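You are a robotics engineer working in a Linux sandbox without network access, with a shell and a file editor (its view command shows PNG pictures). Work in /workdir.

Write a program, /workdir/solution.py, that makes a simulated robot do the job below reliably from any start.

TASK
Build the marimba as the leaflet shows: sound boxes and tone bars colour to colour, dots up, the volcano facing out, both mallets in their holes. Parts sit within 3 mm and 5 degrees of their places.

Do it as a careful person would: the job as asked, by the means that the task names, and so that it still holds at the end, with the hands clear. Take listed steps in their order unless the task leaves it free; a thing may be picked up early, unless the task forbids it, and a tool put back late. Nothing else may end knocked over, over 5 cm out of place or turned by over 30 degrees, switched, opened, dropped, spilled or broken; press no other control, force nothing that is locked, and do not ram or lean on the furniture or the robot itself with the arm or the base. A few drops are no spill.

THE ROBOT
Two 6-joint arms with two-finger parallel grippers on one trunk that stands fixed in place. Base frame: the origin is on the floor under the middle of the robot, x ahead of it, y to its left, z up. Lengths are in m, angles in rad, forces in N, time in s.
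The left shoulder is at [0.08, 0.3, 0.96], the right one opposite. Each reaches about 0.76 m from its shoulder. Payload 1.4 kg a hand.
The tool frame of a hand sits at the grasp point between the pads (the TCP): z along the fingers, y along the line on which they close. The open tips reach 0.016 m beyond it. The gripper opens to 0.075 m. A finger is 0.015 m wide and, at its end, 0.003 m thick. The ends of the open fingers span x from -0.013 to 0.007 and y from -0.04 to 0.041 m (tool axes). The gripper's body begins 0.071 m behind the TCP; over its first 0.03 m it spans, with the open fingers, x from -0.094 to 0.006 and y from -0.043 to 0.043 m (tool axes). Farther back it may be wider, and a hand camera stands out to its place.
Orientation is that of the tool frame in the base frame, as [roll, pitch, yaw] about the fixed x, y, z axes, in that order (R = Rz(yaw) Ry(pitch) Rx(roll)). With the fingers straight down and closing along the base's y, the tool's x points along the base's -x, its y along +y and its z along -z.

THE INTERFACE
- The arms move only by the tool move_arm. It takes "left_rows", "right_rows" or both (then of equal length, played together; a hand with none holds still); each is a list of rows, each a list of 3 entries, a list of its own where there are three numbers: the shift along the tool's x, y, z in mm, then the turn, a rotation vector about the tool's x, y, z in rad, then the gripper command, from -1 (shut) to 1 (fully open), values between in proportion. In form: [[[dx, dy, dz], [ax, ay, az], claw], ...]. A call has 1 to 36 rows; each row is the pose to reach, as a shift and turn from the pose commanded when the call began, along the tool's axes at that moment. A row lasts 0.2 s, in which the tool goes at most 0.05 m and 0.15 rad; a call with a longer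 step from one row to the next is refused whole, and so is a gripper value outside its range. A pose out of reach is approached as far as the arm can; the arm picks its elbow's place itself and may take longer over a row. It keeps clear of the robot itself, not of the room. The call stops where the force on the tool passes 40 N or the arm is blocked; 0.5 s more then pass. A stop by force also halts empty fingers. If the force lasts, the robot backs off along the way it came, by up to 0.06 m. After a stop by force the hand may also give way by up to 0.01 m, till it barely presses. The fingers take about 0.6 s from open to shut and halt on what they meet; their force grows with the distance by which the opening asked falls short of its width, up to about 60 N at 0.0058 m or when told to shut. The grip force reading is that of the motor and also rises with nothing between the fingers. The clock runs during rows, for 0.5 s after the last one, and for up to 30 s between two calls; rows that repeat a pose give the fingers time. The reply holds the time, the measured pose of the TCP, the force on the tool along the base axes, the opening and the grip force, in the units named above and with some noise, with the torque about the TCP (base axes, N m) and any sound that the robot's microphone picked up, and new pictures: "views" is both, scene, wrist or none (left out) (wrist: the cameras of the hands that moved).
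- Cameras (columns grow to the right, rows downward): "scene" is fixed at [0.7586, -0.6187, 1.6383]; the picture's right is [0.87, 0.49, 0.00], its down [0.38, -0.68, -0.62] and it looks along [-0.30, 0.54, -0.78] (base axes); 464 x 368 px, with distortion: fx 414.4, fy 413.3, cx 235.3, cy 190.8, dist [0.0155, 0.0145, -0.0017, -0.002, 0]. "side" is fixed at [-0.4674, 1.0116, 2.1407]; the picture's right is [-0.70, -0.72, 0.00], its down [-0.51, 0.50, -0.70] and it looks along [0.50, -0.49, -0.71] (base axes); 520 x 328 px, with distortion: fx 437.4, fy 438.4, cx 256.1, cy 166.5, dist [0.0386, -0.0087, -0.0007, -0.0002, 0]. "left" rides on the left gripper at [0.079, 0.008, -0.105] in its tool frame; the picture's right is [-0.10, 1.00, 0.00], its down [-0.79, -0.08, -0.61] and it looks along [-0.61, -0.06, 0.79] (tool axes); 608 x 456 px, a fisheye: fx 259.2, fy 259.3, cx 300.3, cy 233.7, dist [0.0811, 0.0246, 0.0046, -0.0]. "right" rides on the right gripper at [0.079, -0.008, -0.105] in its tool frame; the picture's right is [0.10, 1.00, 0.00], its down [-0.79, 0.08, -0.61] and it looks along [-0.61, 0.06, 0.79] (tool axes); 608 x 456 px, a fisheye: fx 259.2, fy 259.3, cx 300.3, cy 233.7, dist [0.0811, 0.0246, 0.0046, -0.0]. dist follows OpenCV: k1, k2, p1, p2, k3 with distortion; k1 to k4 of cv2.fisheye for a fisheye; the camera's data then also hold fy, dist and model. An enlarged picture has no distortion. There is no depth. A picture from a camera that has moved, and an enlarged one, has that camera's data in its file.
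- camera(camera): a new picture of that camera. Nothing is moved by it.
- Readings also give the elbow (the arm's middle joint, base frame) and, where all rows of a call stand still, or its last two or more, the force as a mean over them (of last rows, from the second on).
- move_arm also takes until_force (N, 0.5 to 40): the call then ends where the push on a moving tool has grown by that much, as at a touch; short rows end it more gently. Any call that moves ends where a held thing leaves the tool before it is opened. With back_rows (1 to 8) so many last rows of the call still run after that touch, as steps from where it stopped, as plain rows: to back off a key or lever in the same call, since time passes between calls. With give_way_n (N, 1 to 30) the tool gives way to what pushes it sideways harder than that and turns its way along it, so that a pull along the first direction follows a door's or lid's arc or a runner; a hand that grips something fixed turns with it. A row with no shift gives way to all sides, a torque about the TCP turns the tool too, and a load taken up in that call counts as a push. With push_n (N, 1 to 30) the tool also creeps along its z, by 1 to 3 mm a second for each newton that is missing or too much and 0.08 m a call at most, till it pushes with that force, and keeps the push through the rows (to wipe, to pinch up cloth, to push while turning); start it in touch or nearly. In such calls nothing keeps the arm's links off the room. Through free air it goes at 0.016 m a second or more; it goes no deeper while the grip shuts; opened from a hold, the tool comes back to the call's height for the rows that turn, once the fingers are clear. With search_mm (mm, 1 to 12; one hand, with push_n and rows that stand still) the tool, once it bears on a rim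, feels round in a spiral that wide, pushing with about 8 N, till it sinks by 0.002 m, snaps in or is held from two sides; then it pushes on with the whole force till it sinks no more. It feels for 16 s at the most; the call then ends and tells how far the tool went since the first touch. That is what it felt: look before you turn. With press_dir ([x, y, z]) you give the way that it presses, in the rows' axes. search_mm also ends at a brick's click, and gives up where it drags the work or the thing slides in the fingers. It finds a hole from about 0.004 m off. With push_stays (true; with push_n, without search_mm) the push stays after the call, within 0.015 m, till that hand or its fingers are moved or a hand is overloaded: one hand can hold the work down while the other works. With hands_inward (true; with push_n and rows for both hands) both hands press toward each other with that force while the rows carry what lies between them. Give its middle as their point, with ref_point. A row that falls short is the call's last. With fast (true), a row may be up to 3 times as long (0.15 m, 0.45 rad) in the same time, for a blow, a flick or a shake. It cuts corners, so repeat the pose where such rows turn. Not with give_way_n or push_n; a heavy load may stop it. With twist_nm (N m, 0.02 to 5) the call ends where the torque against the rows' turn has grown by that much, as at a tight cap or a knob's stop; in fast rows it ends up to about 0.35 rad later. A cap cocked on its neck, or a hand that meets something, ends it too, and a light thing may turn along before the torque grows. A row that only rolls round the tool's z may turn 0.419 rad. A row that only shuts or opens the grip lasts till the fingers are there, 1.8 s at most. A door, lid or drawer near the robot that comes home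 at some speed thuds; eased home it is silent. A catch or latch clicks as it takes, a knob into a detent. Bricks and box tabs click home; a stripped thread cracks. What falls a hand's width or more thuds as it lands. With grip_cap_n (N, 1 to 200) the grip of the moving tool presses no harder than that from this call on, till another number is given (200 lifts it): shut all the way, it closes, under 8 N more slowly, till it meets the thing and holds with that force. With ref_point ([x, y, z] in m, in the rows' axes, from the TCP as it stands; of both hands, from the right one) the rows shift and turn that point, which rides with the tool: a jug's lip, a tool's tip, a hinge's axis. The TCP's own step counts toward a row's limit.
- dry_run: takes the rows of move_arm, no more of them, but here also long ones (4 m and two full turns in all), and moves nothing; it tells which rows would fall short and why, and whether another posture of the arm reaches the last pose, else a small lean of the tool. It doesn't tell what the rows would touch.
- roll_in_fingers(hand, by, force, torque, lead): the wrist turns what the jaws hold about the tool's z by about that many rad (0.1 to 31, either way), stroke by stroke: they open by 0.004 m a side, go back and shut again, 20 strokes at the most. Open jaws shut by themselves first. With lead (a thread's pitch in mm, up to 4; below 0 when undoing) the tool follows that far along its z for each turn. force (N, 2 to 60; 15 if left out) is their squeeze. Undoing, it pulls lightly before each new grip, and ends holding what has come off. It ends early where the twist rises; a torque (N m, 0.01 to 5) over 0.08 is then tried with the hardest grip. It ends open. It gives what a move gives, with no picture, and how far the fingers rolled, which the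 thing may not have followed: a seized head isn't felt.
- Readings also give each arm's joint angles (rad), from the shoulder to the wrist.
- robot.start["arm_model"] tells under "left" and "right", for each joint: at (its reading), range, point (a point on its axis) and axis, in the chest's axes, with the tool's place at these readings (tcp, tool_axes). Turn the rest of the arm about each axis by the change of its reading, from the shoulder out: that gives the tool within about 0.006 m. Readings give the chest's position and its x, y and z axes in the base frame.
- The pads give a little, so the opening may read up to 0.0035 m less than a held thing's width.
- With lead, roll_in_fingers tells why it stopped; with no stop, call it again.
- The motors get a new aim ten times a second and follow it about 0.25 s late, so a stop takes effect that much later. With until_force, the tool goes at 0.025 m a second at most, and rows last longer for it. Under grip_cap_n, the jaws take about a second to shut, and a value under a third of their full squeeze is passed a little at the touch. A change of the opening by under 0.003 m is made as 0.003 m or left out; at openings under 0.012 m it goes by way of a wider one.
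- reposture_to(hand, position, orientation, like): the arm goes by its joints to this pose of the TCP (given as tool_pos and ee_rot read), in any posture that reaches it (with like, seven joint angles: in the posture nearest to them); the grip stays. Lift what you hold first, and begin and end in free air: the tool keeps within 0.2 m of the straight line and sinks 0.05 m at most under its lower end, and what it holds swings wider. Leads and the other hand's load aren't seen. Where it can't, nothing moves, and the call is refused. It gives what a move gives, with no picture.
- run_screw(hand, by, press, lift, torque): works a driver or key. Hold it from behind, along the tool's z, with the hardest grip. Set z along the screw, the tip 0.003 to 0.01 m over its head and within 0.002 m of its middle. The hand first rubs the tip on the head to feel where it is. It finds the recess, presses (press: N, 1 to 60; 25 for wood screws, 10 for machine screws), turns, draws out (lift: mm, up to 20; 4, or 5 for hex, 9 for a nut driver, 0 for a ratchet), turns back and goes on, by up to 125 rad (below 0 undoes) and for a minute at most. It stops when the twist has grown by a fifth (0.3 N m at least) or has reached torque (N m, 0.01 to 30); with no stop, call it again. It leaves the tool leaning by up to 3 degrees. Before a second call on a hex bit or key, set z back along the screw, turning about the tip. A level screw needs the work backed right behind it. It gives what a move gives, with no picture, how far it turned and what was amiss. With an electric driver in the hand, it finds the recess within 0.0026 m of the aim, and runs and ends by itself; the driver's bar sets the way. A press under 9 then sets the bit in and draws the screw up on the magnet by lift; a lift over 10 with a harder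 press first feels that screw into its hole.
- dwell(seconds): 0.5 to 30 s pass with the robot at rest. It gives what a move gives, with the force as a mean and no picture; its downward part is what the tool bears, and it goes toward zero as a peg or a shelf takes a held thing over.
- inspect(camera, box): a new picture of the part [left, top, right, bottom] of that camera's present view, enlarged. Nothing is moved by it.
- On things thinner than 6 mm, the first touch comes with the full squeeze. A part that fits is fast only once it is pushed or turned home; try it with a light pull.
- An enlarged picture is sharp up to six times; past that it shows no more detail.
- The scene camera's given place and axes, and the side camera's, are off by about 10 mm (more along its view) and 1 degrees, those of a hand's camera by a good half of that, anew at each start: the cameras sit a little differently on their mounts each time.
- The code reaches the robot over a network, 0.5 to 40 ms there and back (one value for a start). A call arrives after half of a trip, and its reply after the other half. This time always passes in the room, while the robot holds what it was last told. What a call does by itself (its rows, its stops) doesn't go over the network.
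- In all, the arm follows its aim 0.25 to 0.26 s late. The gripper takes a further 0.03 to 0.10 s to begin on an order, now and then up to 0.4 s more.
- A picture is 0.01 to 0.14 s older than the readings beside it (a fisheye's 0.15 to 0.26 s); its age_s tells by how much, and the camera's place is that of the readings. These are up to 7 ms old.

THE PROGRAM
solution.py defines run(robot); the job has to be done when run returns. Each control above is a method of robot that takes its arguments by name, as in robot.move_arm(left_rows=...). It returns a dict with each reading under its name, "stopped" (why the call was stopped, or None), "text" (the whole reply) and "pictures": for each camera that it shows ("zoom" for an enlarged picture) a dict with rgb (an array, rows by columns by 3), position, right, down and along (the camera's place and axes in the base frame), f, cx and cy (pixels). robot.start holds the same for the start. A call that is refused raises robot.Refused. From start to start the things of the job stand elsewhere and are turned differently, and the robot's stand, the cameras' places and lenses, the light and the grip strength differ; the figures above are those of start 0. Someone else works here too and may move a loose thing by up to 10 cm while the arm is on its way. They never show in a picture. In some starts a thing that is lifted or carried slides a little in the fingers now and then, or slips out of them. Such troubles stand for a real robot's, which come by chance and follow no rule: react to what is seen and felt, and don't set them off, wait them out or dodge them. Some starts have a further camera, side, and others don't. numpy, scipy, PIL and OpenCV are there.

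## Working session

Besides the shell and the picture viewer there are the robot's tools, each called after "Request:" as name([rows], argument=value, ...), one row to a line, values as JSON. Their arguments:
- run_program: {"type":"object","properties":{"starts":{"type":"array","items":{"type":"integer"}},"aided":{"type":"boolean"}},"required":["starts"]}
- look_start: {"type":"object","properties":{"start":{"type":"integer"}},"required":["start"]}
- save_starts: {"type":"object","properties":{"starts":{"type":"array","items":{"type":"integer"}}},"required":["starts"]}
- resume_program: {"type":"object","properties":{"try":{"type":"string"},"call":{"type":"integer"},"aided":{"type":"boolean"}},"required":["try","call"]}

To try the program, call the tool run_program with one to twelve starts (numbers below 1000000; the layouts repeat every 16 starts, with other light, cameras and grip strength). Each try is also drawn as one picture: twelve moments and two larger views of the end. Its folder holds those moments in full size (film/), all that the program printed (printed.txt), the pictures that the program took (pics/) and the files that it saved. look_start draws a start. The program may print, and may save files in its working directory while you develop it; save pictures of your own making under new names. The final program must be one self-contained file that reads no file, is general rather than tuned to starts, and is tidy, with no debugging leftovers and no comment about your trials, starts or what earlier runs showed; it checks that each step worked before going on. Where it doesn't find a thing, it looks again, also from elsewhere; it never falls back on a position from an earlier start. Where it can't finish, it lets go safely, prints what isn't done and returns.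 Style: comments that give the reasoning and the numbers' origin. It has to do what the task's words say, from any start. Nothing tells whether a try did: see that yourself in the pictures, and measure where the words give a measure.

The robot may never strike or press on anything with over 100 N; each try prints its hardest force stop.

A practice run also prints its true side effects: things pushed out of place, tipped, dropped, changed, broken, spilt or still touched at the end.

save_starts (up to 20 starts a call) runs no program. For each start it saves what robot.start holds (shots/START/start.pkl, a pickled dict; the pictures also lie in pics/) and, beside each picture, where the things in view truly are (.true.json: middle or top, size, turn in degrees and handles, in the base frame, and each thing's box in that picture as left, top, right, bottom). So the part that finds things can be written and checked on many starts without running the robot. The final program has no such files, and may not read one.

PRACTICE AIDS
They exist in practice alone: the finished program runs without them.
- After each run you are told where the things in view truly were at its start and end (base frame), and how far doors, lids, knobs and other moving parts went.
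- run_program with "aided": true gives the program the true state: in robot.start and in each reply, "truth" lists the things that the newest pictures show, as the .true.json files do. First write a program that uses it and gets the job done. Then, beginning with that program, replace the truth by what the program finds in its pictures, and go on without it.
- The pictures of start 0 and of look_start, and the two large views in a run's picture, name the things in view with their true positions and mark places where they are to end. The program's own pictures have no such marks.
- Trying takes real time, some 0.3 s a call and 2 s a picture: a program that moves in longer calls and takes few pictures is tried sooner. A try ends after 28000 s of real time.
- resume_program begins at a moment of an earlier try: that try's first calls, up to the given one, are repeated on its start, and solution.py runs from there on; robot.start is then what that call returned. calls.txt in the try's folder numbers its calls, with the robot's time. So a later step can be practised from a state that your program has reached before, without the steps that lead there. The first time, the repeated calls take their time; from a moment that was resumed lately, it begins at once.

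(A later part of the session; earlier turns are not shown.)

```bash
cd /workdir; sed -n 280,540p src/g_world.py; cat dev/dbg.py
```

```text
                    left.remove(view)
        if len(left) > len(views) - 3:
            raise Setback(f"the {arm.name} hand's camera can't be matched to the frame")
        for view in left:
            self.freedom_of(view)
        return views

    def find_fingers(self, arm, view):
        """The fingers in a hand camera's picture tell how that camera sits on the hand."""
        freedom = self.freedom_of(view, on_hand=True)
        covariance = fit([view], view.riders[:2], self.scene, [freedom])
        TRACE('fingers', view, freedom.basis @ freedom.moved, [match([view], finger, self.scene) for finger in view.riders[:2]])
        if min(match([view], finger, self.scene)[0] for finger in view.riders[:2]) > GOOD_MATCH:
            arm.learn(freedom.moved, covariance)

    def find_furniture(self, views):
        """The table begins where a third of a line across the room is grey."""
        evidence, xs = Evidence(views, self.scene), np.arange(0.14, 0.45, 0.005)
        points = grid(xs, np.arange(-0.55, 0.55, 0.01), [TABLE_TOP])
        votes = [evidence.read(chart, points.T, PAINT["table"], rivals=[PAINT["unknown"]])[:2] for chart in evidence.charts]
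        line, gain = (np.concatenate(column) for column in zip(*votes))
        line = line * len(xs) // len(points)
        self["table"].T[0, 3] = xs[np.argmax(np.bincount(line, gain >= 0, len(xs)) > np.bincount(line, None, len(xs)) / 3)]
        facing_robot = np.arange(-135, -44, 7.5) * DEG
        for name, shape, step, poses in (
                ("leaflet", LEAFLET, 0.015, flat_poses(np.arange(0.5, 0.95, 0.03), np.arange(-0.6, 0.6, 0.03), facing_robot)),
                ("rack", RACK, 0.01, flat_poses(np.arange(0.17, 0.6, 0.015), np.arange(-0.3, 0.3, 0.03), facing_robot))):
            evidence, thing = Evidence(views, self.scene), Thing(name, shape, None)
            if choose(thing, flat_guesses(evidence, shape, poses, 3, step), views, evidence, self.scene, True)[0] > 0:
                self.things[name] = thing

    def find_parts(self, names, views, places):
        """Seek loose parts, with more guesses each round for those that are still missing."""
        before = {name: [self.things.pop(name).T] for name in names if name in self.things}
        places = places[places[:, 0] > self["table"].T[0, 3]]
        if "leaflet" in self.things:
            places = places[LEAFLET.depth_inside(carry(inv(self["leaflet"].T), places)) < -0.02]
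        for count in (2, 4, 8, 16) if before else (2, 4, 8):
            for name in [name for name in names if name not in self.things]:
                # A bar whose dot isn't found may lie on it.
                shape, paint = PARTS[name][0], PAINT["bar" if count == 16 and name in BAR_NAMES else PARTS[name][1]]
                if name == "panel" and name not in before:
                    self.find_stand(views, places, count)
                evidence, thing = Evidence(views, self.scene), Thing(name, shape, None)
                guesses = before.get(name, []) + self.usual_poses(name) + loose_guesses(evidence, shape, paint, places, count)
                guesses = [thing.T for thing.T in guesses if evidence.lead(thing, paint) > -0.3]
                gain, agreement = choose(thing, guesses, views, evidence, self.scene)
                TRACE('part', count, name, gain, agreement, thing, guesses and evidence.lead(thing, paint))
                if gain > 0 and agreement > GOOD_MATCH - 0.02 * (min(count, 8) - 4) and evidence.lead(thing, paint) > 0:
                    self.things[name] = thing
        for name in names:
            if name in self.things:
                polish(self[name], views, self.scene)
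        return [name for name in names if name not in self.things]

    def usual_poses(self, name):
        """A part may be in its seat, in the stand, or in one of the rack's slots or end holes."""
        poses = [self["frame"].T @ SEATS[name]]
        if name == "panel" and "stand" in self.things:
            poses += [self["stand"].T @ IN_STAND, self["stand"].T @ IN_STAND @ HALF_TURN]
        if name in MALLET_NAMES and "rack" in self.things:
            poses += [self["rack"].T @ seat(x, 0, 8) for x in (-222, 222)]
        if name in BOX_NAMES and "rack" in self.things:
            poses += [self["rack"].T @ seat(x, 0, 8 + box_length(BOX_NAMES.index(name)) / 2) for x in range(-175, 200, 50)]
        return poses

    def find_stand(self, views, places, count):
        """The stand is plain wood, so it is sought together with the panel in it."""
        scene = [thing for thing in self.scene if thing.name != "stand"]
        evidence, both = Evidence(views, scene), Thing("stand", STANDING_PANEL, None)
        places, guesses = places[np.abs(places[:, 2] - TABLE_TOP - 0.05) < 0.025], []
        for place in evidence.spots(PAINT["pine"], places, count // 2) + evidence.spots(PAINT["cream"], places, count):
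            poses = flat_poses(*(place[:2, None] + np.arange(-0.06, 0.061, 0.008)), np.arange(0, 180, 10) * DEG)
            guesses += flat_guesses(evidence.near(place, 7), both.shape, poses, 1, 0.005)
        gain, agreement = choose(both, guesses + [T @ HALF_TURN for T in guesses], views, evidence, scene, True)
        TRACE('part', count, 'stand', gain, agreement, both, 0)
        if gain > 0 and agreement > GOOD_MATCH:
            self.things["stand"] = Thing("stand", STAND, both.T)

    # ---- keeping track

    def leeway(self, thing, doubt, arm):
        """How a thing may have moved: in the plane of this arm's pads, flat on the table, or any way."""
        turn = doubt / min(thing.shape.radius, 0.15)
        if arm.held is thing:
            return Freedom([thing], thing.T @ inv(arm.hold) @ shift(PINCH), (doubt, 0.3 * MM, doubt), (0.008, turn, 0.008))
        level = lain_down(thing) if thing.name in PARTS else thing.T
        if level is not None and thing.away_from(level) < 0.1 * MM:
            return sliding(self.group(thing) if thing.name == "frame" else [thing], doubt, turn)
        return Freedom([thing], shift(thing.centre), doubt, turn)

    def look(self, arm, wanted=(), close_up=None):
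        """A picture by an arm's camera (and close-ups of a place by the fixed ones) corrects the arm and all
        that it shows, together. What doesn't fit becomes a suspect; for a wanted thing that is a setback."""
        views = [self.picture(arm.name, PAST_FINGERS)] + ([] if close_up is None else self.close_ups(close_up))
        eye, scene = self.freedom_of(views[0]), self.scene
        arm.carry_along()
        eye.members += [arm.held] if arm.held else []
        shown = [thing for thing in scene if thing.name not in ("table", "trunk", "leaflet")]
        counts = sum(np.bincount(Edges(view, shown, scene, 12).owner, minlength=len(scene)) for view in views)
        sought = [thing for thing in shown if thing in wanted
                  or counts[scene.index(thing)] > 8 and thing.name not in self.suspects]
        own = {thing: self.leeway(thing, thing.doubt, arm) for thing in sought if thing.name not in self.seated}
        freedoms = [eye, *own.values()] + [Freedom([view], shift(close_up), 1.2 * MM, 0.001) for view in views[1:]]
        if sought:
            fit_finely(views, sought, scene, freedoms, (8, 4), 400)
        for thing in (thing for thing in wanted if thing in own):
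            agreement = match(views, thing, scene)[0]
            for doubt, enough in ((3 * MM, 0.75), (10 * MM, 0.55), (25 * MM, 0.4)):
                if agreement < enough and (doubt < 20 * MM or thing is arm.held):
                    before = [(member, member.T) for member in own[thing].members]
                    fit(views, [thing], scene, [self.leeway(thing, doubt, arm)])
                    found = match(views, thing, scene)[0]
                    if found > agreement + 0.02 + 6 * doubt:
                        agreement = found
                    else:
                        for member, T in before:
                            member.T = T
            if agreement < 0.62 and thing.shape in BOXES and not self.holder(thing) and lain_down(thing) is not None:
                before, thing.T = thing.T, quarter_rolled(thing)
                if polish(thing, views, scene) < agreement + 0.12:
                    thing.T = before
        if sought:
            covariance = fit_finely(views, sought, scene, freedoms, (4, 2), 400)
            scores = dict(zip(sought, matches(views, sought, scene)))
            if arm.held:
                arm.hold = inv(views[0].riders[2].T) @ arm.held.T
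            if sum((score - 0.4) * count for thing, (score, count) in scores.items() if thing is not arm.held) > 0:
                arm.learn(eye.moved, covariance[:6, :6])
            for thing, (score, count) in scores.items():
                if thing.name not in self.seated and is_amiss(thing, score, count, views, scene, thing in wanted):
                    self.suspects.add(thing.name)
                elif count > 60:
                    self.suspects.discard(thing.name)
                    thing.doubt = max(thing.doubt / 2, 0.4 * MM if thing.name == "frame" else MM)
            arm.carry_along()
            TRACE('look', arm, views, sought, scores, eye, own, wanted)
        for thing in wanted:
            if thing.name in self.suspects:
                raise Setback(f"the {thing.name} isn't where it should be")
        return views

    def track(self, thing, views, reach):
        """Find a thing again that has slid to within `reach` of where it is believed to be."""
        group = self.group(thing)
        scene, lead = [other for other in self.scene if other not in group], max(group, key=lambda member: member.shape.radius)
        offsets, before = np.linspace(-1, 1, 9 + 4 * int(reach / 0.05)), lead.T
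        x, y, turn = grid(offsets * reach, offsets * reach, offsets * min(1.5 * reach / lead.shape.radius, 1)).T
        poses = pose(rz(turn), lead.centre + np.c_[x, y, 0 * x]) @ shift(-lead.centre) @ before
        evidence = Evidence(views, scene)
        choose(lead, [before] + flat_guesses(evidence, lead.shape, poses, 3, reach / len(offsets)), views, evidence, scene, True)
        for member in group:
            member.T, member.doubt = member.T if member is lead else lead.T @ inv(before) @ member.T, 3 * MM

    def lose(self, arm):
        """What has slipped out of a hand is taken to be on the table below it, until it is found."""
        thing, arm.held = arm.held, None
        thing.T = shift((TABLE_TOP + 0.01 - thing.centre[2]) * UP) @ thing.T
        self.suspects.add(thing.name)

    def find_in_hand(self, arm):
        """Seek a part that has slid far in the fingers: it can only have moved in the plane of the pads."""
        thing, tool = arm.held, arm.tool
        views = [self.picture(arm.name, PAST_FINGERS)] + self.close_ups(tool[:3, 3], 0.2)
        scene = [other for other in self.scene if other is not thing]
        evidence, offsets = Evidence(views, scene), np.linspace(-0.03, 0.03, 11)
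        x, z, turn = grid(offsets, offsets, np.arange(-90, 91, 6) * DEG).T
        poses = tool @ shift(PINCH) @ pose(ry(turn), np.c_[x, 0 * x, z]) @ shift(-PINCH) @ arm.hold
        found = []
        for thing.T in distinct(poses, evidence.score(thing.shape, poses, 100)[0], 4, thing.shape, 0.008):
            arm.hold = inv(tool) @ thing.T
            fit(views, [thing], self.scene, [self.leeway(thing, 5 * MM, arm)])
            found.append((match(views, thing, self.scene)[0], inv(tool) @ thing.T))
        agreement, arm.hold = max(found, key=lambda entry: entry[0])
        arm.carry_along()
        TRACE('in hand', thing.name, agreement)
        if agreement > GOOD_MATCH:
            self.suspects.discard(thing.name)
        return agreement > GOOD_MATCH

    def outlooks_on(self, places):
        """The free arms' outlooks that show some places best, three for each place."""
        options, chosen = [(arm, q) for arm in self.arms.values() if not arm.held for q in OUTLOOKS], set()
        fixed = [thing for thing in self.scene if thing.name not in self.suspects]
        for place in places:
            points, worth = place + grid(*[(-0.06, -0.02, 0.02, 0.06)] * 2, [0]), []
            for arm, q in options:
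                lens = arm.tool_at(q) @ arm.lens
                sight = points - lens[:3, 3]
                ahead = unit(sight) @ lens[:3, :3] @ unit((0, -0.3, 1)) > 0.8
                worth.append((ahead & (trace(lens[:3, 3], unit(sight), fixed)[0] > norm(sight) - 0.02)) @ (1 / norm(sight)))
            chosen |= set(np.argsort(worth)[-3:])
        return [options[k] for k in sorted(chosen)]

    def review(self, everywhere=False):
        """Look for the suspects from elsewhere: near where they were, or else all over the table."""
        names = [name for name in [*self.things, *PARTS] if name in self.suspects or name not in self.things]
        names = [name for name in dict.fromkeys(names) if not self.holder(self.things.get(name, self))]
        everywhere |= any(name not in self.things for name in names)
        places = [] if everywhere else [self[name].centre for name in names]
        places = [place if place[2] < TABLE_TOP + 0.16 else np.append(place[:2], TABLE_TOP + 0.05) for place in places]
        for arm in self.arms.values():
            self.park(arm)
        views = ([view for camera in self.mounts for view in self.tiles(camera)] if everywhere
                 else [view for place in places for view in self.close_ups(place, 0.2)])
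        options = [(arm, q) for arm in self.arms.values() if not arm.held for q in OUTLOOKS]
        for arm, q in options if everywhere else self.outlooks_on(places):
            self.park(self.other(arm))
            self.travel(arm, q, FULL_OPENING)
            views += self.look(arm)
        names += [name for name in self.suspects - set(names) if everywhere and not self.holder(self[name])]
        for name in names:
            if name not in PARTS:
                self.track(self[name], views, 0.11)
        self.seated -= set(names)
        near = [places_within(place[:2] - 0.17, place[:2] + 0.17) for place in places] or [places_within(*WORK_AREA)]
        missing = self.find_parts([name for name in PARTS if name in names], views, np.vstack(near))
        self.suspects -= set(names)
        self.seated |= {name for name in names if name in PARTS and self.is_home(name)}
        TRACE('reviewed', names, 'everywhere' if everywhere else 'near', 'missing', missing)
        if missing and not everywhere:
            self.review(True)
        elif missing:
            raise Setback(f"the {missing[0]} isn't in sight")

    def all_home(self):
        """A last look at the marimba from several sides. A part that fits the pictures far better somewhere
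        other than in its seat no longer counts as fitted. The boxes, seen home before, are under the bars now."""
        frame, views = self["frame"], []
        for arm, q in self.outlooks_on(carry(frame.T, [(x, 0, RAIL * MM) for x in (-0.13, 0.13)])):
            self.park(self.other(arm))
            self.travel(arm, q, FULL_OPENING)
            views += self.look(arm, [frame])
        for name in self.seated - set(BOX_NAMES):
            thing, before = self[name], self[name].T
            at_home = match(views, thing, self.scene)[0]
            agreement = polish(thing, views, self.scene)
            TRACE('final', name, round(at_home, 2), round(agreement, 2), self.is_home(name))
            if self.is_home(name) or agreement < at_home + 0.15:
                thing.T = before
            else:
                self.seated.discard(name)
        return len(self.seated) == len(PARTS) and not self.suspects


def is_amiss(thing, agreement, count, views, scene, wanted):
    """Edges fade in shadow and gloss, so where they agree poorly the colours have a say. A part in its
    true place gains 1 to 4 in log odds, and one that is gone loses as much."""
    if count < (25 if wanted else 50) or agreement > GOOD_MATCH + 0.05:
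        return False
    total, seen = Evidence(views, [other for other in scene if other is not thing]).score(thing.shape, thing.T[None], 600)[:, 0]
    TRACE('doubt', thing.name, agreement, count, total / (seen + 2))
    return agreement + 0.12 * total / (seen + 2) < (0.36 if wanted else 0.2)
import pickle,time,os,sys,traceback,resource
np.set_printoptions(precision=1,suppress=True,linewidth=200)
class Spy:
    def __init__(s,robot,n=0): s.r=robot;s.start=robot.start;s.Refused=robot.Refused;s.n=n;s.t=0;s.t0=time.time();s.inside=0
    def __getattr__(s,n):
        if n.startswith('__'): raise AttributeError(n)
        def call(**kw):
            t=time.time()
            try: r=getattr(s.r,n)(**kw)
            finally: s.n+=1;s.inside+=time.time()-t
            s.t=r.get('t',s.t)
            snd=[l for l in r.get('text','').splitlines() if 'sound' in l.lower() or 'heard' in l.lower()]
            if snd and 'none' not in snd[0].lower(): say('SOUND',snd[0][:100])
            return r
        return call
class Capped(Exception): pass
CAP=[75,16];SPY=None;MOVES=[];STATE={};BRIEF=[]
def say(*a):
    with open('log.txt','a') as f: f.write(f'[{SPY.n} t{SPY.t:.0f} r{time.time()-SPY.t0:.0f}] '+' '.join(map(str,a))+'\n')
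def _overlay(view,sought,scene):
    im=view.raw[:,:,::-1].copy();e=Edges(view,sought,scene,spacing=4,most=900)
    if len(e):
        for u,s,p in zip(e.pixels,e.agreement(),e.plain): im[int(round(u[1])),int(round(u[0]))]=(0,255,0) if s>.5 else (255,128,0) if p else (255,0,255)
    return im
def short(n): return n.replace(' box','B').replace(' bar','b').replace(' mallet','M')
def TRACE(kind,*A):
    if kind=='look':
        arm,views,sought,scores,eye,own,wanted=A;w=STATE['job'].world
        say('look',arm.name[0],len(views),'eye',(eye.basis@eye.moved)*1000,'; '.join(f'{short(t.name)} {s:.2f}/{c:.0f}'+(f' {norm((own[t].basis@own[t].moved)[:3])*1000:.1f}' if t in own else '') for t,(s,c) in scores.items() if s<.5 and c>25 or t in wanted or t.name=='frame'),'SUS '+str(w.suspects) if w.suspects else '')
        os.makedirs('looks',exist_ok=True);pickle.dump(({n:t.T for n,t in w.things.items()},[(v.camera,v.T,v.f,v.centre,[l.T for l in v.riders],[l.T for l in v.others],v.raw[::40,::40].sum()) for v in views],w.gains),open(f'looks/{SPY.n:04d}.pkl','wb'))
    elif kind=='step':
        checkpoint(A[0])
        if time.time()-SPY.t0>CAP[0]*60 or sum(b[0]=='!' for b in BRIEF)>=CAP[1]: raise Capped()
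    elif kind=='options': say('options',str(A[0]).replace('np.float64',''))
    elif kind=='do':
        what,t,p=A;n=short(t.name)
        if what=='take': s=f'| {n} {p.start.arm.name[0].upper()}{p.cost:.1f}'+'h'*len(p.meetings)
        elif what=='held': s='lay' if not p else 'H' if p.meetings else f'p{p.cost:.1f}'
        elif what=='aside': s=f'| ASIDE {n}'
        elif what=='back': s='| BACK'
        elif what=='rake':
            if BRIEF and BRIEF[-1].startswith(('| '+n,'| ASIDE')): return
            s=f'| RAKE {n} {p.arm.name[0].upper()}{p.cost:.1f}'
        else: s=f'| {"drag" if p.press else "push"}{"*" if p.arm.held else ""} {n} {p.arm.name[0].upper()}({p.move[0]*1000:.0f},{p.move[1]*1000:.0f})'
        BRIEF.append(s);say('DO',s)
    elif kind=='setback': BRIEF.append(f'!{SPY.n}');say('SETBACK',A[0])
    elif kind=='reached':
        arm,thing,stop,miss=A;say('reached',thing.name,f'miss {miss*1000:.1f} room {stop.room*1000:.1f} open {stop.opening*1000:.0f}','off(tool)',(inv(tool_of(stop))@arm.tool)[:3,3]*1000,'q',np.round(arm.q,2).tolist())
    elif kind=='closed': say('closed',f'{A[0].width*1000:.1f}/{A[2]*1000:.1f}')
    elif kind=='lined': say('lined',f'miss {A[2]*1000:.1f} moved {A[3]*1000:.1f}')
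    elif kind=='stroke': say('stroke short',A[2]*1000)
    elif kind=='lowered': say('lowered',A[2].mean(0)*1000,f'zmax {A[2][:,2].max()*1000:.1f}')
    elif kind=='put': say('put',A[0].name,(A[0].centre-spot(A[1],A[0].shape.middle))*1000,f'{np.degrees(np.arccos(min(A[0].T[2,2],1))):.1f}deg')
    elif kind=='nudged': say('nudged',A[0].name,'went',(A[0].centre-spot(A[1],A[0].shape.middle))*1000,f'{heading(A[0].T@inv(A[1]))/DEG:.0f}deg planned',(spot(A[2],A[0].shape.middle)-spot(A[1],A[0].shape.middle))*1000,f'{heading(A[2]@inv(A[1]))/DEG:.0f}deg')
    elif kind=='doubt': say('doubt',A[0],f'{A[1]:.2f}/{A[2]:.0f} colour {A[3]:.2f}')
    elif kind=='part':
        if 'stocked' in STATE or A[0]>2: say('part',A[0],A[1],f'{A[2]:.2f} {A[3]:.2f}',A[4].centre*1000 if A[4].T is not None else '')
    elif kind=='fingers': pass
    else: say(kind,*A)
_send=Arm.send
def send(s,aims,opening=None,**o):
    m0,a0=s.motors.copy(),s.aim.copy()
    try: return _send(s,aims,opening,**o)
    finally: MOVES.append((SPY.n,s.side,m0,a0,np.array(aims),s.motors.copy(),bool(s.held),sys._getframe(1).f_code.co_name))
Arm.send=send
def shape_names(): return dict(frame=FRAME,rack=RACK,table=TABLE,leaflet=LEAFLET,stand=STAND,trunk=TRUNK,**{n:p[0] for n,p in PARTS.items()})
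def checkpoint(job):
    w=job.world;os.makedirs('ck',exist_ok=True)
    if not os.path.exists('ck/start.pk'): pickle.dump(SPY.start,open('ck/start.pk','wb'))
    if 'frame' in w.things: STATE['stocked']=1
    d=dict(n=SPY.n,things={n:(t.T,t.doubt) for n,t in w.things.items()},arms={n:{k:(v.name if k=='held' and v else v) for k,v in a.__dict__.items() if k!='robot'} for n,a in w.arms.items()},
           rest={k:v for k,v in w.__dict__.items() if k not in('robot','arms','things','attempt','failures')},failures=[(t.name,T) for t,T in w.failures+[w.attempt]*bool(w.attempt and sys._getframe(2).f_locals.get('upset'))],job={k:v for k,v in job.__dict__.items() if k!='world'})
    pickle.dump(d,open(f'ck/{SPY.n:04d}.pkl','wb'));pickle.dump(MOVES,open('moves.pkl','wb'))
def load_job(path,robot):
    d=pickle.load(open(path,'rb'));robot.n=d['n']
    robot.start=pickle.load(open(os.path.dirname(path)+'/start.pk','rb'))
    job=Job(robot);w=job.world;SH=shape_names();w.things={}
    for n,(T,doubt) in d['things'].items(): w.things[n]=Thing(n,SH[n],T);w.things[n].doubt=doubt
    w.__dict__.update(d['rest']);job.__dict__.update(d['job']);w.failures=[(w.things.get(n) or Thing(n,None,None),T) for n,T in d['failures']]
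    for n,a in w.arms.items():
        a.__dict__.update(d['arms'][n]);a.held=w.things[a.held] if a.held else None
    return job
_print=print
def print(*a):
    if not str(a[0]).startswith('Setback'): _print(*a)
def run(robot):
    global SPY
    SPY=Spy(robot)
    if robot.start['t']>5:
        job=load_job(open('/workdir/resume.txt').read().strip(),SPY);STATE['stocked']=1
    else: job=Job(SPY)
    STATE['job']=job
    try:
        if 'experiment' in globals(): experiment(job)
        else: job.work();job.wind_up()
    except Capped: print('CAPPED, seated',len(job.world.seated))
    except Exception: say(traceback.format_exc());print(traceback.format_exc()[-900:])
    checkpoint(job);say('END',' '.join(BRIEF))
    print(f'{SPY.n} calls, real {time.time()-SPY.t0:.0f}s, in robot {SPY.inside:.0f}s, cpu {time.process_time():.0f}s, {resource.getrusage(0).ru_maxrss//1024}MB')
```

```bash
cd /workdir; cat src/f_find.py; cat dev/kinsim.py
```

```text
# ======================================================================================
# Finding things: poses are tried out against the colours of many pictures at once
# ======================================================================================

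class Evidence:
    """What some views show that a scene doesn't account for."""

    def __init__(self, views, scene):
        self.charts = [(view, *view.chart(scene)) for view in views]

    def near(self, point, most):
        """Keep the views that show that place best."""
        def worth(chart):
            points = point + grid(*[(-0.025, 0, 0.025)] * 3)
            return self.read(chart, points.T, 0)[0].size / max(norm(chart[0].eye - point) / chart[0].f, 0.0007) ** 0.5

        chosen = Evidence([], [])
        chosen.charts = sorted(self.charts, key=worth, reverse=True)[:most]
        return chosen

    @staticmethod
    def read(chart, points, paints, normals=None, rivals=()):
        """For those of the points (3, n) that are in sight: their index, the gain in log odds if they had
        these paints rather than the scene's or a rival one, and how squarely and closely they are seen."""
        view, depth, expected = chart
        sight = points - view.eye[:, None].astype(np.float32)
        x, y, z = view.T[:3, :3].T.astype(np.float32) @ sight
        scale = view.f / np.maximum(z, 1e-3)
        u, v = x * scale + np.float32(view.centre[0] + 0.5), y * scale + np.float32(view.centre[1] + 0.5)
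        facing = np.ones_like(z) if normals is None else -(normals * sight).sum(0)
        index = np.nonzero((z > 0.03) & (u > 0) & (u < view.size[0]) & (v > 0) & (v < view.size[1]) & (facing > 0))[0]
        u, v, far = u[index].astype(int), v[index].astype(int), np.sqrt(x[index] ** 2 + y[index] ** 2 + z[index] ** 2)
        cell = v // view.CELL * depth.shape[1] + u // view.CELL
        # Where rivals are named, only the known counts as a background: the room may have any colour.
        clear = (far < depth.ravel()[cell] + 0.004) & (depth.ravel()[cell] < (5 if rivals else 10))
        index, far, codes = index[clear], far[clear], view.codes[v[clear], u[clear]]
        gain = (ODDS[codes, paints if np.isscalar(paints) else paints[index]]
                - np.max([ODDS[codes, other] for other in (expected.ravel()[cell[clear]], *rivals)], 0))
        return index, gain, facing[index] / far * np.minimum(1, (0.0012 * view.f / far) ** 2)

    def score(self, shape, T, count=150):
        """For poses (n, 4, 4): the gain summed over the surface in sight, and that surface (cm2)."""
        skin, R = shape.skin[:count], T[:, :3, :3].astype(np.float32)
        points = np.moveaxis(R @ skin.T.astype(np.float32) + T[:, :3, 3:].astype(np.float32), 1, 0).reshape(3, -1)
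        normals = np.moveaxis(R @ shape.skin_normals[:count].T.astype(np.float32), 1, 0).reshape(3, -1)
        paints, total, seen = np.tile(shape.skin_paints[:count], len(T)), 0, 0
        for chart in self.charts:
            index, gain, weight = self.read(chart, points, paints, normals)
            total = total + np.bincount(index // len(skin), gain * weight, len(T))
            seen = seen + np.bincount(index // len(skin), weight, len(T))
        return np.array([total, seen]) * shape.area * 1e4 / len(skin)

    def lead(self, thing, paint):
        """By how much a note's colour fits a thing's patches of it better than the table, wood or another note's."""
        if paint >= len(COLOURS):
            return 1.0
        patch = thing.shape.skin_paints == paint
        points = carry(thing.T, thing.shape.skin[patch]).T
        normals = thing.T[:3, :3] @ thing.shape.skin_normals[patch].T
        rivals = [paint, PAINT["table"], PAINT["wood"]] + list(range(len(COLOURS)))
        sums = np.array([[(gain @ weight, weight.sum()) for _, gain, weight in
                          (self.read(chart, points, rival, normals) for chart in self.charts)] for rival in rivals]).sum(1)
        return (sums[0, 0] - sums[np.not_equal(rivals, paint), 0].max()) / (sums[0, 1] + 1)

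    def spots(self, paint, points, count):
        """The points that look most like a paint from all sides, at least 35 mm apart."""
        heat, found, columns = np.zeros(len(points)), [], np.ascontiguousarray(points.T, np.float32)
        for chart in self.charts:
            index, gain, _ = self.read(chart, columns, paint, rivals=(PAINT["unknown"], PAINT["wood"]))
            heat[index] += np.where(gain > 0, gain, 0.6 * gain)
        while len(found) < count and heat.max() > 0:
            found.append(points[heat.argmax()])
            heat[norm(points - found[-1]) < 0.035] = 0
        return found

    def climb(self, shape, T, shifts, turns, count=150, rounds=6, tries=120):
        """Cross-entropy search for a better pose, never sunk into the table."""
        rng, spread = np.random.default_rng(0), np.concatenate([np.broadcast_to(shifts, 3), np.broadcast_to(turns, 3)])
        for _ in range(rounds):
            twists = rng.standard_normal((tries, 6)) * spread * (np.arange(tries) > 0)[:, None]
            middle = spot(T, shape.middle)
            trials = pose(rexp(twists[:, 3:]), middle + twists[:, :3]) @ shift(-middle) @ T
            if spread[2]:
                trials[:, 2, 3] += np.maximum(TABLE_TOP - carry(trials, shape.hull)[..., 2].min(1), 0)
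            order = np.argsort(-self.score(shape, trials, count)[0])
            T, spread = trials[order[0]], 0.3 * spread + 0.55 * np.sqrt((twists[order[:tries // 8]] ** 2).mean(0))
        return T


def flat_poses(xs, ys, yaws):
    x, y, yaw = grid(xs, ys, yaws).T
    return pose(rz(yaw), np.c_[x, y, np.full(len(x), TABLE_TOP)])


def sliding(things, shifts, turn):
    """The freedom of things that lie on the table."""
    return Freedom(things, shift(things[0].centre), (shifts, shifts, 0), (0, 0, turn))


def distinct(poses, scores, count, shape, apart):
    """The best poses whose points lie, on average, at least `apart` from those of a better one."""
    chosen, points, scores = [], carry(poses, shape.skin[:12]), np.array(scores, float)
    while len(chosen) < count and np.isfinite(scores.max()):
        best = scores.argmax()
        chosen.append(poses[best])
        scores[norm(points - points[best]).mean(1) < apart] = -np.inf
    return chosen


def flat_guesses(evidence, shape, poses, count, step):
    """The best few of many poses on the table, each improved."""
    scores = np.concatenate([evidence.score(shape, part, 80)[0] for part in np.array_split(poses, len(poses) // 1500 + 1)])
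    return [evidence.climb(shape, T, (step, step, 0), (0, 0, step / shape.radius), 400, tries=40)
            for T in distinct(poses, scores, count, shape, 3 * step)]


def loose_guesses(evidence, shape, paint, places, count=3):
    """Likely poses of a small part that has a patch of this paint, in any attitude. Most parts
    lie on the table or stand upright, so most of the poses tried do."""
    rng, guesses = np.random.default_rng(0), []
    marks = shape.skin[shape.skin_paints == paint]
    sides = np.array([np.eye(3), np.eye(3), rx(np.pi), rx(np.pi / 2), rx(-np.pi / 2), ry(np.pi / 2), ry(-np.pi / 2)])
    for place in evidence.spots(paint, places, count):
        local = evidence.near(place, 7)
        level = rz(rng.uniform(0, 2 * np.pi, 1100)) @ sides[rng.integers(len(sides), size=1100)]
        R = np.concatenate([level, Rotation.random(900, rng).as_matrix()])
        poses = pose(R, place - np.einsum("nij,nj->ni", R, marks[rng.integers(len(marks), size=len(R))]))
        height = carry(poses, shape.hull)[..., 2].min(1) - TABLE_TOP
        poses[:, 2, 3] -= height * ((height < 0) | (np.arange(len(R)) < len(level)) & (height < 0.012))
        scores = local.score(shape, poses, 60)[0] - 1e6 * (height < -0.012)
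        guesses += [(score, local, T) for T in distinct(poses, scores, 4, shape, 0.015)
                    for score in local.score(shape, T[None])[0]]
    guesses.sort(key=lambda guess: -guess[0])
    return [local.climb(shape, T, 0.005, 0.15) for _, local, T in guesses[:2 * count]]


def lain_down(thing):
    """If a thing is close to lying on a side of its hull, on the table, that very pose."""
    shape, R = thing.shape, thing.T[:3, :3]
    down = R @ shape.sides[(shape.sides @ R[2]).argmin()]
    T = shift(thing.centre) @ pose(rexp(np.cross(down, -UP))) @ shift(-thing.centre) @ thing.T
    T[2, 3] += TABLE_TOP - carry(T, shape.hull)[:, 2].min()
    return T if down[2] < -0.95 and norm(carry(T, shape.hull) - carry(thing.T, shape.hull)).max() < 0.007 else None


def polish(thing, views, scene, flat=False):
    """Fit a thing's edges in the views that show it best. Lying flat is far likelier than nearly so."""
    scene = [other for other in scene if other is not thing] + [thing]
    sized = [(len(Edges(view, [thing], scene, spacing=12)), k) for k, view in enumerate(views)
             if view.holds(view.project(thing.centre)[0], -thing.shape.radius * view.f / 0.2)]
    views = [views[k] for size, k in sorted(sized, reverse=True)[:6] if size > 4]
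    if not views:
        return 0.0
    turn, tilted = 0.003 / thing.shape.radius, (-1, None)
    if not flat:
        fit(views, [thing], scene, [Freedom([thing], shift(thing.centre), 0.003, 1.5 * turn)])
        tilted, level = (match(views, thing, scene)[0], thing.T), lain_down(thing)
        if level is None:
            return tilted[0]
        thing.T = level
    fit(views, [thing], scene, [sliding([thing], 0.004 if flat else 0.002, turn)])
    agreement = match(views, thing, scene)[0]
    if agreement < tilted[0] - 0.12:
        agreement, thing.T = tilted
    return agreement


def quarter_rolled(thing):
    T = thing.T @ pose(rz(np.pi / 2))
    return shift((carry(thing.T, thing.shape.hull)[:, 2].min() - carry(T, thing.shape.hull)[:, 2].min()) * UP) @ T


def choose(thing, guesses, views, evidence, scene, flat=False):
    """Move a thing to the guess that fits best in colours and edges; gives its mean gain and its match.
    A box is nearly square, so it is also tried on its other side."""
    def tried(T):
        thing.T = T
        edges = polish(thing, views, scene, flat)
        total, seen = evidence.score(thing.shape, thing.T[None], 600)[:, 0]
        return total * (edges + 0.2) ** np.sign(total), total / (seen + 5), edges, thing.T

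    if not guesses:
        return 0, 0
    scores = evidence.score(thing.shape, np.array(guesses), 400)[0]
    good = scores >= scores.max() - 0.4 * abs(scores.max())
    best = max(map(tried, distinct(np.array(guesses)[good], scores[good], 4, thing.shape, 0.004)), key=lambda result: result[0])
    if thing.shape in BOXES and not flat:
        thing.T = best[3]
        best = max(best, tried(evidence.climb(thing.shape, quarter_rolled(thing), 0.003, 0.04, rounds=3)), key=lambda result: result[0])
    _, gain, edges, thing.T = best
    return gain, edges
"offline run of the job's logic with a perfect robot and no pictures"
from d2 import *
import traceback,re
V=os.environ.get('V');L=lib.__dict__;OUT=[];T0=time.time();ROWS=[0]
def tr(kind,*A):
    if kind=='do':
        what,t,p=A;n=t.name.replace(' box','B').replace(' bar','b').replace(' mallet','M')
        if what=='take': OUT.append(f'| {n} {p.start.arm.name[0].upper()}{p.cost:.1f}')
        elif what=='held': OUT.append('lay' if not p else 'H' if p.meetings else f'p{p.cost:.1f}')
        elif what=='rake':
            if not OUT[-1].startswith(('| '+n,'| ASIDE')): OUT.append(f'| RAKE {n} {p.arm.name[0].upper()}{p.cost:.1f}')
        elif what=='back': OUT.append('| BACK')
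        elif what=='aside': OUT.append(f'| ASIDE {n}')
        else: OUT.append(f'| {"drag" if p.press else "push"}{"*" if p.arm.held else ""} {n} {p.arm.name[0].upper()}({p.move[0]*1000:.0f},{p.move[1]*1000:.0f})')
    elif kind=='options': OUT.append(str(A[0]).replace('np.float64','').replace('(','').replace(')','').replace(' ',''))
    elif kind=='search' and V=='2' and (A[1]>4 or not np.isfinite(A[3])): OUT.append(f'<{A[0]} {A[1]} {A[3]} {A[4]}>{A[5]}>')
L['TRACE']=tr
def follow(s,path,opening=None,rest=1,force=0):
    ROWS[0]+=len(path)+3.5;s.lash=np.zeros(6);m=path[-1]
    for _ in range(3): m=path[-1]-s.give(m,s.lash,s.errors)
    s.motors=m
    if opening is not None and not s.held: s.width=s.opening=float(opening)
    s.carry_along()
def grip(s,o): s.opening=s.width=o if o else s.want-1.5*MM
def haul(s,move,press,drag): s.follow([s.solve(shift(move)@s.tool)[0]]);return move
Arm.follow=follow;Arm.grip=grip;Arm.haul=haul;Arm.settle=lambda s,goal,*a,**k:(s.follow([s.solve(goal)[0]]) if len(a)<3 else 0,0)[1]
_close=close_on
def close(w,arm,t,stop): arm.want=stop.grasp.width[0];_close(w,arm,t,stop)
L['close_on']=close
RNG=[None];NOISE=float(os.environ.get('NOISE',0))
_nudge=nudge
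def noisy(w,t,plan):
    T0=t.T;_nudge(w,t,plan);g=w.group(t);rng=RNG[0];others=[o for o in w.scene if o not in g and not w.holder(o) and o.shape is not TABLE]
    loose=[o for o in others if o.name in PARTS and o.centre[2]<.77];firm=solid([o for o in others if o not in loose]);went=(t.centre-spot(T0,t.shape.middle))
    if NOISE:
        T1=t.T;own=blocks_at(solid(g),inv(T1));c1=clearance(blocks_at(own,T1[None]),firm,MM)[0];L_=norm(plan.move)*plan.follows
        for k in range(30):
            T=blend(T0,T1,rng.uniform(.35,1.2) if plan.press else rng.uniform(.75,1.05));c=spot(T,t.shape.middle)
            T=pose(rz(rng.normal()*.2*L_/t.shape.radius),c+np.append(rng.normal(0,(.05 if plan.press else .12)*L_,2),0))@shift(-c)@T
            if clearance(blocks_at(own,T[None]),firm,MM)[0]>min(c1,0)-MM: w.slide(t,T);break
    for o in loose:
        d=unit((o.centre-t.centre)*[1,1,0]) if t.name in PARTS else unit(went*[1,1,0]);n=0
        while distance(o,t,MM)<-1.5*MM and n<80 and abs(o.centre[2]-t.centre[2])<(.008 if t.shape in BOXES and o.shape in BOXES else 1): o.T=shift(2*MM*d)@o.T;n+=1
    if t.centre[0]<w['table'].T[0,3]-.005: OUT.append('FELL')
L['nudge']=noisy
def look(s,arm,wanted=(),close_up=None): s.suspects.clear();return []
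World.look=look;World.track=lambda *a:0;World.picture=lambda *a:0;World.close_ups=lambda *a:[]
def simulate(s):
    global T0
    RNG[0]=np.random.default_rng(int(NOISE));N=[0];HIST=[];OUT.clear();ROWS[0]=0;T0=time.time();w,_=restore(s,False);job=Job(w.robot);job.world=w
    for a in w.arms.values(): a.follow([HOME],.075)
    bad=0
    for k in range(110):
        if V and OUT[N[0]:]: print(f'{time.time()-T0:.0f}s',*OUT[N[0]:],flush=True);N[0]=len(OUT)
        HIST.append({n:t.T for n,t in w.things.items()});pickle.dump(HIST,open(f'/tmp/hist{s}.pkl','wb'))
        try:
            w.attempt=None
            if not job.step(): break
        except Setback as e:
            OUT.append(f'!!{e}');bad+=1
            if w.attempt: w.failures.append(w.attempt)
            if bad>4 or "can't be reached" in str(e): break
        except Exception: traceback.print_exc();break
    print(f'L{s} seated {len(w.seated)} {time.time()-T0:.0f}s sim {ROWS[0]*.2:.0f}s',re.sub(r'\| \w+ [LR][0-3]\.. (H )?p[01]\.. ?','.',' '.join(OUT)),flush=True);pickle.dump({n:t.T for n,t in w.things.items()},open(f'/tmp/end{s}.pkl','wb'));return job
if __name__=='__main__':
    for s in map(int,sys.argv[1:]): simulate(s)
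```

```bash
cd /workdir; ls runs/019_start30 | head -20; sed -n 520,600p runs/019_start30/calls.txt | cut -c1-220; grep -n "^\[5[2-9][0-9] " runs/019_start30/log.txt | cut -c1-230
```

```text
calls.txt
ck
film
film.png
log.txt
looks
moves.pkl
pics
printed.txt
solution.py
520 919.5 s inspect
521 919.6 s inspect
522 919.6 s inspect
523 921.8 s move_arm
524 924.0 s move_arm
525 924.0 s inspect
526 924.0 s inspect
527 924.0 s inspect
528 926.1 s move_arm
529 928.4 s move_arm
530 928.4 s inspect
531 928.5 s inspect
532 928.5 s inspect
533 964.6 s move_arm
534 964.6 s inspect
535 964.6 s inspect
536 964.7 s inspect
537 967.5 s move_arm
538 969.0 s move_arm
539 970.5 s move_arm
540 971.8 s move_arm
541 973.1 s move_arm
542 974.5 s move_arm
543 975.8 s move_arm
544 977.1 s move_arm
545 978.4 s move_arm
546 981.1 s move_arm
547 981.1 s inspect
548 981.2 s inspect
549 981.2 s inspect
550 982.1 s inspect
551 982.2 s inspect
552 982.2 s inspect
553 1018.2 s move_arm
554 1026.3 s move_arm
555 1027.0 s move_arm
556 1027.0 s inspect
557 1027.0 s inspect
558 1027.0 s inspect
559 1030.2 s move_arm
560 1031.6 s move_arm
561 1032.7 s move_arm
562 1033.8 s move_arm
563 1035.9 s move_arm
564 1037.3 s move_arm
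565 1038.6 s move_arm
566 1039.9 s move_arm
567 1041.3 s move_arm
568 1042.7 s move_arm
569 1044.0 s move_arm
570 1045.3 s move_arm
571 1046.6 s move_arm
572 1048.7 s move_arm
573 1048.7 s inspect
574 1048.8 s inspect
575 1049.1 s inspect
576 1049.1 s inspect
577 1084.2 s move_arm
578 1084.2 s inspect
579 1084.3 s inspect
580 1084.3 s inspect
581 1087.2 s move_arm
582 1088.4 s move_arm
583 1089.5 s move_arm
584 1090.6 s move_arm
585 1092.5 s move_arm
586 1094.0 s move_arm
587 1095.4 s move_arm
588 1096.7 s move_arm
589 1098.0 s move_arm
590 1099.3 s move_arm
591 1100.6 s move_arm
592 1102.0 s move_arm
593 1103.3 s move_arm
594 1104.6 s move_arm
595 1107.1 s move_arm
596 1107.1 s inspect
597 1107.2 s inspect
598 1107.2 s inspect
599 1108.1 s inspect
600 1108.2 s inspect
270:[522 t920 r1772] look l 3 eye [-0.2 -0.  -0.4 -0.5  0.6 -0.1] frame 0.73/1016 0.6; purpleB 0.78/268 0.1 
271:[522 t920 r1772] lined miss 0.4 moved 0.0
272:[527 t924 r1785] look l 3 eye [ 0.  -0.3  0.2 -0.9 -0.3 -0.5] frame 0.74/790 0.2; purpleB 0.57/182 0.2 
273:[527 t924 r1785] lowered [-1.5 -1.2 -1.1] zmax -1.1
274:[532 t928 r1795] look l 3 eye [ 0.1 -0.1  0.2 -0.3 -0.2 -0.5] frame 0.76/1033 0.2; purpleB 0.71/255 0.8 
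275:[532 t928 r1795] put purple box [-0.6  0.5  0. ] 0.4deg
276:[532 t928 r1798] search pink box 4 40 inf 4.551 0.951
277:[532 t928 r1798] options [(26.2)]
278:[532 t928 r1801] search pink box 6 43 inf 4.551 0.951
279:[532 t928 r1801] search pink box 1 2 inf 4.551 4.507
280:[532 t928 r1801] search pink box 1 2 inf 4.551 4.507
281:[532 t928 r1806] search rack 3 634 inf 0.0 0.0
282:[532 t928 r1831] search frame 3 955 12.7 0.052 -0.0
283:[532 t928 r1831] options [(26.2), (41.0), (41.0), (inf), (20.7)]
284:[532 t928 r1831] DO | push frame L(98,41)
285:[536 t965 r1874] look l 3 eye [ 0.2  0.2 -0.1  1.  -0.5  1.5] frame 0.76/902 0.6 
286:[539 t970 r1883] haul [-3.6 -4.3 -2.7] [5.5 2.3 0. ] [-14.2, 6.1, -0.6]
287:[540 t972 r1886] haul [ 8.  -0.3 -3.3] [ 5.   1.7 -0.4] [-16.4, 5.4, 0.3]
288:[541 t973 r1889] haul [  4.8   4.2 -11.4] [ 6.1  1.7 -0.9] [-16.1, 4.6, 2.1]
289:[542 t974 r1892] haul [ -3.    9.7 -20.4] [ 6.8  2.3 -2.4] [-17.1, 3.3, 5.3]
290:[543 t976 r1895] haul [  3.2  13.5 -21.7] [ 6.4  3.6 -5.3] [-17.3, 1.0, 8.6]
291:[544 t977 r1898] haul [  0.5  17.8 -25.6] [ 6.9  5.5 -8.3] [-16.0, -4.7, 12.0]
292:[545 t978 r1901] haul [  5.9  21.4 -26.2] [  6.9   8.  -11.9] [-16.4, -6.5, 15.8]
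293:[552 t981 r1917] look l 3 eye [-1.2 -0.7  0.1 -0.6  2.8 -1.6] frame 0.75/990 1.8 
294:[552 t981 r1917] nudged frame went [2.2 1.4 0. ] -0deg planned [88.9 45.1  0. ] 6deg
295:[552 t981 r1917] SETBACK the frame hardly moved
296:[552 t981 r1919] search pink box 4 34 inf 3.857 1.804
297:[552 t981 r1919] options [(29.1)]
298:[552 t981 r1924] search pink box 10 79 inf 3.857 0.515
299:[552 t981 r1924] search pink box 1 2 inf 3.857 3.312
300:[552 t981 r1925] search pink box 1 2 inf 3.857 3.312
301:[552 t981 r1929] search rack 3 647 inf 0.0 0.0
302:[552 t981 r1954] search frame 3 959 23.4 0.051 -0.0
303:[552 t981 r1954] options [(26.5), (39.2), (39.2), (inf), (31.4)]
304:[552 t981 r1954] DO | drag pinkB R(-3,-86)
305:[558 t1027 r2006] look r 3 eye [ 0.4 -0.1  0.5 -0.1 -2.9 -1.1] frame 0.72/1079 0.7; pinkB 0.67/232 0.9 
306:[565 t1039 r2027] haul [-5.8  9.7  0.5] [-0.1 -2.  -5. ] [2.6, 7.7, 0.2]
307:[566 t1040 r2029] haul [-1.8  0.2  0.7] [-0.9 -0.6 -5. ] [3.8, 6.1, 0.2]
308:[567 t1041 r2032] haul [-3.5 -0.1  0.1] [-1.1 -0.6 -5. ] [2.7, 7.2, 0.9]
309:[568 t1043 r2034] haul [-3.1  1.7  0.3] [-1.6 -0.6 -5. ] [1.8, 6.3, 1.2]
310:[569 t1044 r2036] haul [-2.2  2.9  0.3] [-2.1 -0.4 -5. ] [2.8, 6.4, 1.5]
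311:[570 t1045 r2039] haul [-2.5  1.2  0.3] [-2.4  0.  -5. ] [2.3, 5.7, 1.5]
312:[571 t1047 r2041] haul [-1.3  0.3  0.2] [-2.7  0.2 -5. ] [3.0, 5.8, 0.9]
313:[576 t1049 r2051] look r 2 eye [-0.   0.   0.3 -0.1  0.1  0.4] frame 0.69/589 0.3; pinkB 0.69/331 0.7 
314:[576 t1049 r2051] nudged pink box went [  0.2 -83.3   0. ] -3deg planned [ -1.7 -68.5   0. ] 1deg
315:[576 t1049 r2054] search pink box 4 41 inf 2.125 0.447
316:[576 t1049 r2054] options [(27.4)]
317:[576 t1049 r2059] search pink box 10 97 inf 2.125 0.447
318:[576 t1049 r2060] search pink box 4 15 inf 2.125 2.125
319:[576 t1049 r2060] search pink box 4 15 inf 2.125 2.125
320:[576 t1049 r2064] search rack 3 654 inf 0.0 0.0
321:[576 t1049 r2091] search frame 3 932 9.4 0.03 -0.0
322:[576 t1049 r2091] options [(27.3), (inf), (inf), (inf), (17.4)]
323:[576 t1049 r2091] DO | push frame R(86,-1)
324:[580 t1084 r2162] look r 3 eye [ 0.1  0.  -0.1  1.4 -0.9  1.2] frame 0.79/878 0.2 
325:[586 t1094 r2174] haul [-32.2  -4.3 -13.7] [ 6. -0.  0.] [-11.3, -1.7, 1.2]
326:[587 t1095 r2176] haul [-18.2  -3.5 -13.4] [ 1.5 -0.6 -1.9] [-6.6, -1.7, 3.7]
327:[588 t1097 r2179] haul [-1.6  0.4 -9.7] [-1.1 -1.1 -3.8] [-8.2, 0.5, 4.7]
328:[589 t1098 r2182] haul [  9.8   0.5 -10.4] [-1.3 -1.1 -5.2] [-11.2, 0.3, 6.3]
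329:[590 t1099 r2185] haul [ 21.7   0.6 -11.1] [ 0.1 -1.  -6.6] [-16.0, 0.6, 8.2]
330:[591 t1101 r2187] haul [ 21.8  -0.4 -10.7] [ 3.1 -0.9 -8.2] [-3.1, 5.4, 9.3]
331:[592 t1102 r2190] haul [ 20.9  -0.2 -10.5] [ 6.2 -1.  -9.7] [-1.3, 7.0, 12.1]
332:[593 t1103 r2193] haul [ 20.3  -0.4 -10.6] [  9.1  -1.  -11.1] [-8.5, 4.6, 10.9]
333:[594 t1105 r2196] haul [ 19.9  -0.2 -10.7] [ 11.9  -1.  -12.6] [-17.9, 2.8, 15.5]
```

```bash
cd /workdir; cat dev/t5.py; cat dev/t3.py; for s in 16 17 18 27 28 29 30 31; do echo "== $s"; grep END runs/019_start$s/log.txt | cut -c1-1200; done
```

```text
from rl import *
run='019_start30';M=pickle.load(open(rundir(run)+'/moves.pkl','rb'));r=lambda x:np.round(x*1000).astype(int)
for n,side,m0,a0,aims,m1,held,fn in M:
    if n in(259,260,265,266,267,287,288,303,304):
        op=0.;tl=chain(side,aims)[2];c=clearance(hand_blocks(tl,np.zeros(len(tl)))[:, :],TRUNK.blocks,.05);k=c.argmin();d=clearance(hand_blocks(tl[k],0.)[:,None],TRUNK.blocks,.05)
        print(n,side,fn,len(aims),'last aim',aims[-1],'read',m1,'trunk',r(c[-1]),r(c.min()),d.argmin(),'gap',r(gap(*chain(side,[aims[-1],m1])[2])[0]))
print()
# offsets: lag at the end of long free moves, less friction
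for run in sorted(glob.glob('/workdir/runs/01[89]_*')):
    M=pickle.load(open(run+'/moves.pkl','rb'));out=[];E=[]
    for n,side,m0,a0,aims,m1,held,fn in M:
        if fn=='follow' and len(aims)>12 and np.abs(aims[-1]-HOME).max()<.12 and np.abs(aims[-1]-aims[-2]).max()<1e-9:
            lag=aims[-1]-m1;fr=FRICTION+FRICTION_BY_LOAD*abs(weight_on_joints(side,m1));ex=np.maximum(abs(lag)-fr,0);E.append(ex)
            if ex.max()>.016: out.append(f'{n}{"LR"[side>0]}{r(lag).tolist()}'.replace(' ',''))
    if E: print(run[-11:],len(E),r(np.median(E,0)),r(np.percentile(E,90,0)),*out[:5])
from rl import *
def go(run,a,b):
    job=job_at(run,b+3);w=job.world;M=pickle.load(open(rundir(run)+'/moves.pkl','rb'))
    for n,side,m0,a0,aims,m1,held,fn in M:
        if a<=n<=b:
            arm=w.arms['right' if side==1 else 'left'];tp=lambda m:np.round(arm.tool_at(m+arm.give(m,np.zeros(6),arm.errors))[:3,3]*1000)
            r=lambda x:np.round(x*1000).astype(int)
            print(n,fn,len(aims),'moved',r(m1-m0),'asked',r(aims[-1]-m0),'tcp',tp(m1),'aim',tp(aims[-1]))
for a in sys.argv[1:]:
    run,a,b=a.split(':');go(run,int(a),int(b));print()
== 16
[618 t1086 r2338] END | yellowB R3.9h H p0.4 | redB R6.0h !97 | redB R6.3h H p0.4 | greenB R2.7 p1.1 !154 !158 !164 | greenB R3.6 !225 | greenB R2.3 p0.9 !236 !295 !341 !387 !433 !479 !525 !571 !617
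== 17
[525 t846 r1903] END | redB R6.8hh H H p0.8 | orangeB L0.5 p0.3 | yellowB R2.6h H p0.4 | drag greenB L(2,52) | drag greenB L(2,52) | drag greenB L(35,78) | greenB L4.3h H p0.4 | tealB L2.4h H p0.4 | purpleB R0.3 p0.1 | push blueB R(-21,-126) | push blueB R(-13,-127) | blueB R4.3h H p1.0 !446 H H p1.0 !493 !497 !501 !505 !509 !513 !517 !521 !525
== 18
[862 t1381 r3002] END | yellowB R5.1hh H H p0.9 | greenB L4.8h H p1.2 | push frame L(-31,-42) | redB L6.2h H p2.2 | push rack R(49,18) | orangeB L4.5h H p0.9 | tealB R0.6 p0.6 | blueB R0.5 p0.6 | purpleB R0.6 p0.6 | pinkB R0.4 p0.5 | panel L1.9 p0.6 | redb L3.0h H p0.2 | orangeb R5.1hh H H p0.8 | yellowb L3.2h H p0.2 | greenb R1.0 p0.4 | tealb L3.2h H p0.7 | blueb R0.9 p0.5 | purpleb R0.9 p0.5 | pinkb L1.0 p0.5 | firstM L0.4 p0.2 | secondM R0.6 p0.2
== 27
[933 t1448 r3157] END | redB R4.9h H p0.4 | orangeB L0.8 p0.6 | yellowB R4.2h H p0.6 | greenB L3.7h H p0.9 | tealB R5.0hh H H p1.0 | blueB R5.4hh H H p0.9 | purpleB R1.1 p0.5 | pinkB L3.5h H p0.7 | RAKE secondM L0.7 | push* stand L(-41,-32) lay | panel L0.9 p0.7 | push stand L(29,43) | orangeb R3.1h H p0.1 | yellowb L1.1 p0.8 | greenb R3.1h H p0.7 | push redb L(-29,-24) | redb L1.2 p0.3 | tealb L3.0h H p0.5 | blueb R1.1 p0.3 | purpleb R1.0 p0.3 | pinkb L3.1h H p0.6 | firstM R0.8 p0.3 | secondM L1.4 p0.2
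== 28
[734 t1160 r2304] END | redB L2.2 p1.9 | yellowB R3.7h H p0.2 | greenB L3.1h H !134 H !140 H H p0.8 | RAKE firstM L0.7 | push* orangeB L(-22,104) | push* orangeB L(-48,71) lay | orangeB L2.8h H p0.7 | tealB R3.0h !321 !383 !433 !483 !533 !583 !633 !683 !733
== 29
[523 t876 r1829] END | redB L0.7 p0.3 | orangeB R3.4h H p0.6 | yellowB L1.4 p0.9 | greenB L3.1h H p1.0 | tealB R2.6h H p1.3 | drag pinkB R(1,-68) | push blueB R(1,-26) | drag pinkB R(1,-38) | pinkB R7.1h H p1.4 | push blueB L(9,-128) | blueB R5.0h H p0.8 | push frame L(9,-24) | push frame L(-44,-120) !476 | push frame L(-46,-120) !504 | push frame L(-2,-128) !523 !523 !523 !523 !523 !523 !523 !523 !523
== 30
[841 t1605 r3176] END | redB L0.7 p0.4 | yellowB L6.2hh H H p0.3 | ASIDE blueB | greenB L4.6h H p1.0 | drag orangeB R(0,52) !267 | drag orangeB R(0,68) !288 | drag orangeB L(0,52) !304 | drag orangeB L(0,52) | push rack R(26,-0) | orangeB R2.7h H p0.6 | tealB R2.3h H p0.3 | blueB L2.4 p1.8 | purpleB L2.0 !491 | purpleB L2.6 p2.0 | push frame L(98,41) !552 | drag pinkB R(-3,-86) | push frame R(86,-1) !600 | push frame R(86,0) | pinkB R6.1h !638 | pinkB R7.0hh !666 | pinkB R7.0h !693 | pinkB R8.6h !720 | drag pinkB L(26,-28) | pinkB L2.6h H !776 H !796 H !815 H !833
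== 31
[436 t698 r1343] END !99 !147 !195 !243 !291 !339 !387 !435
```

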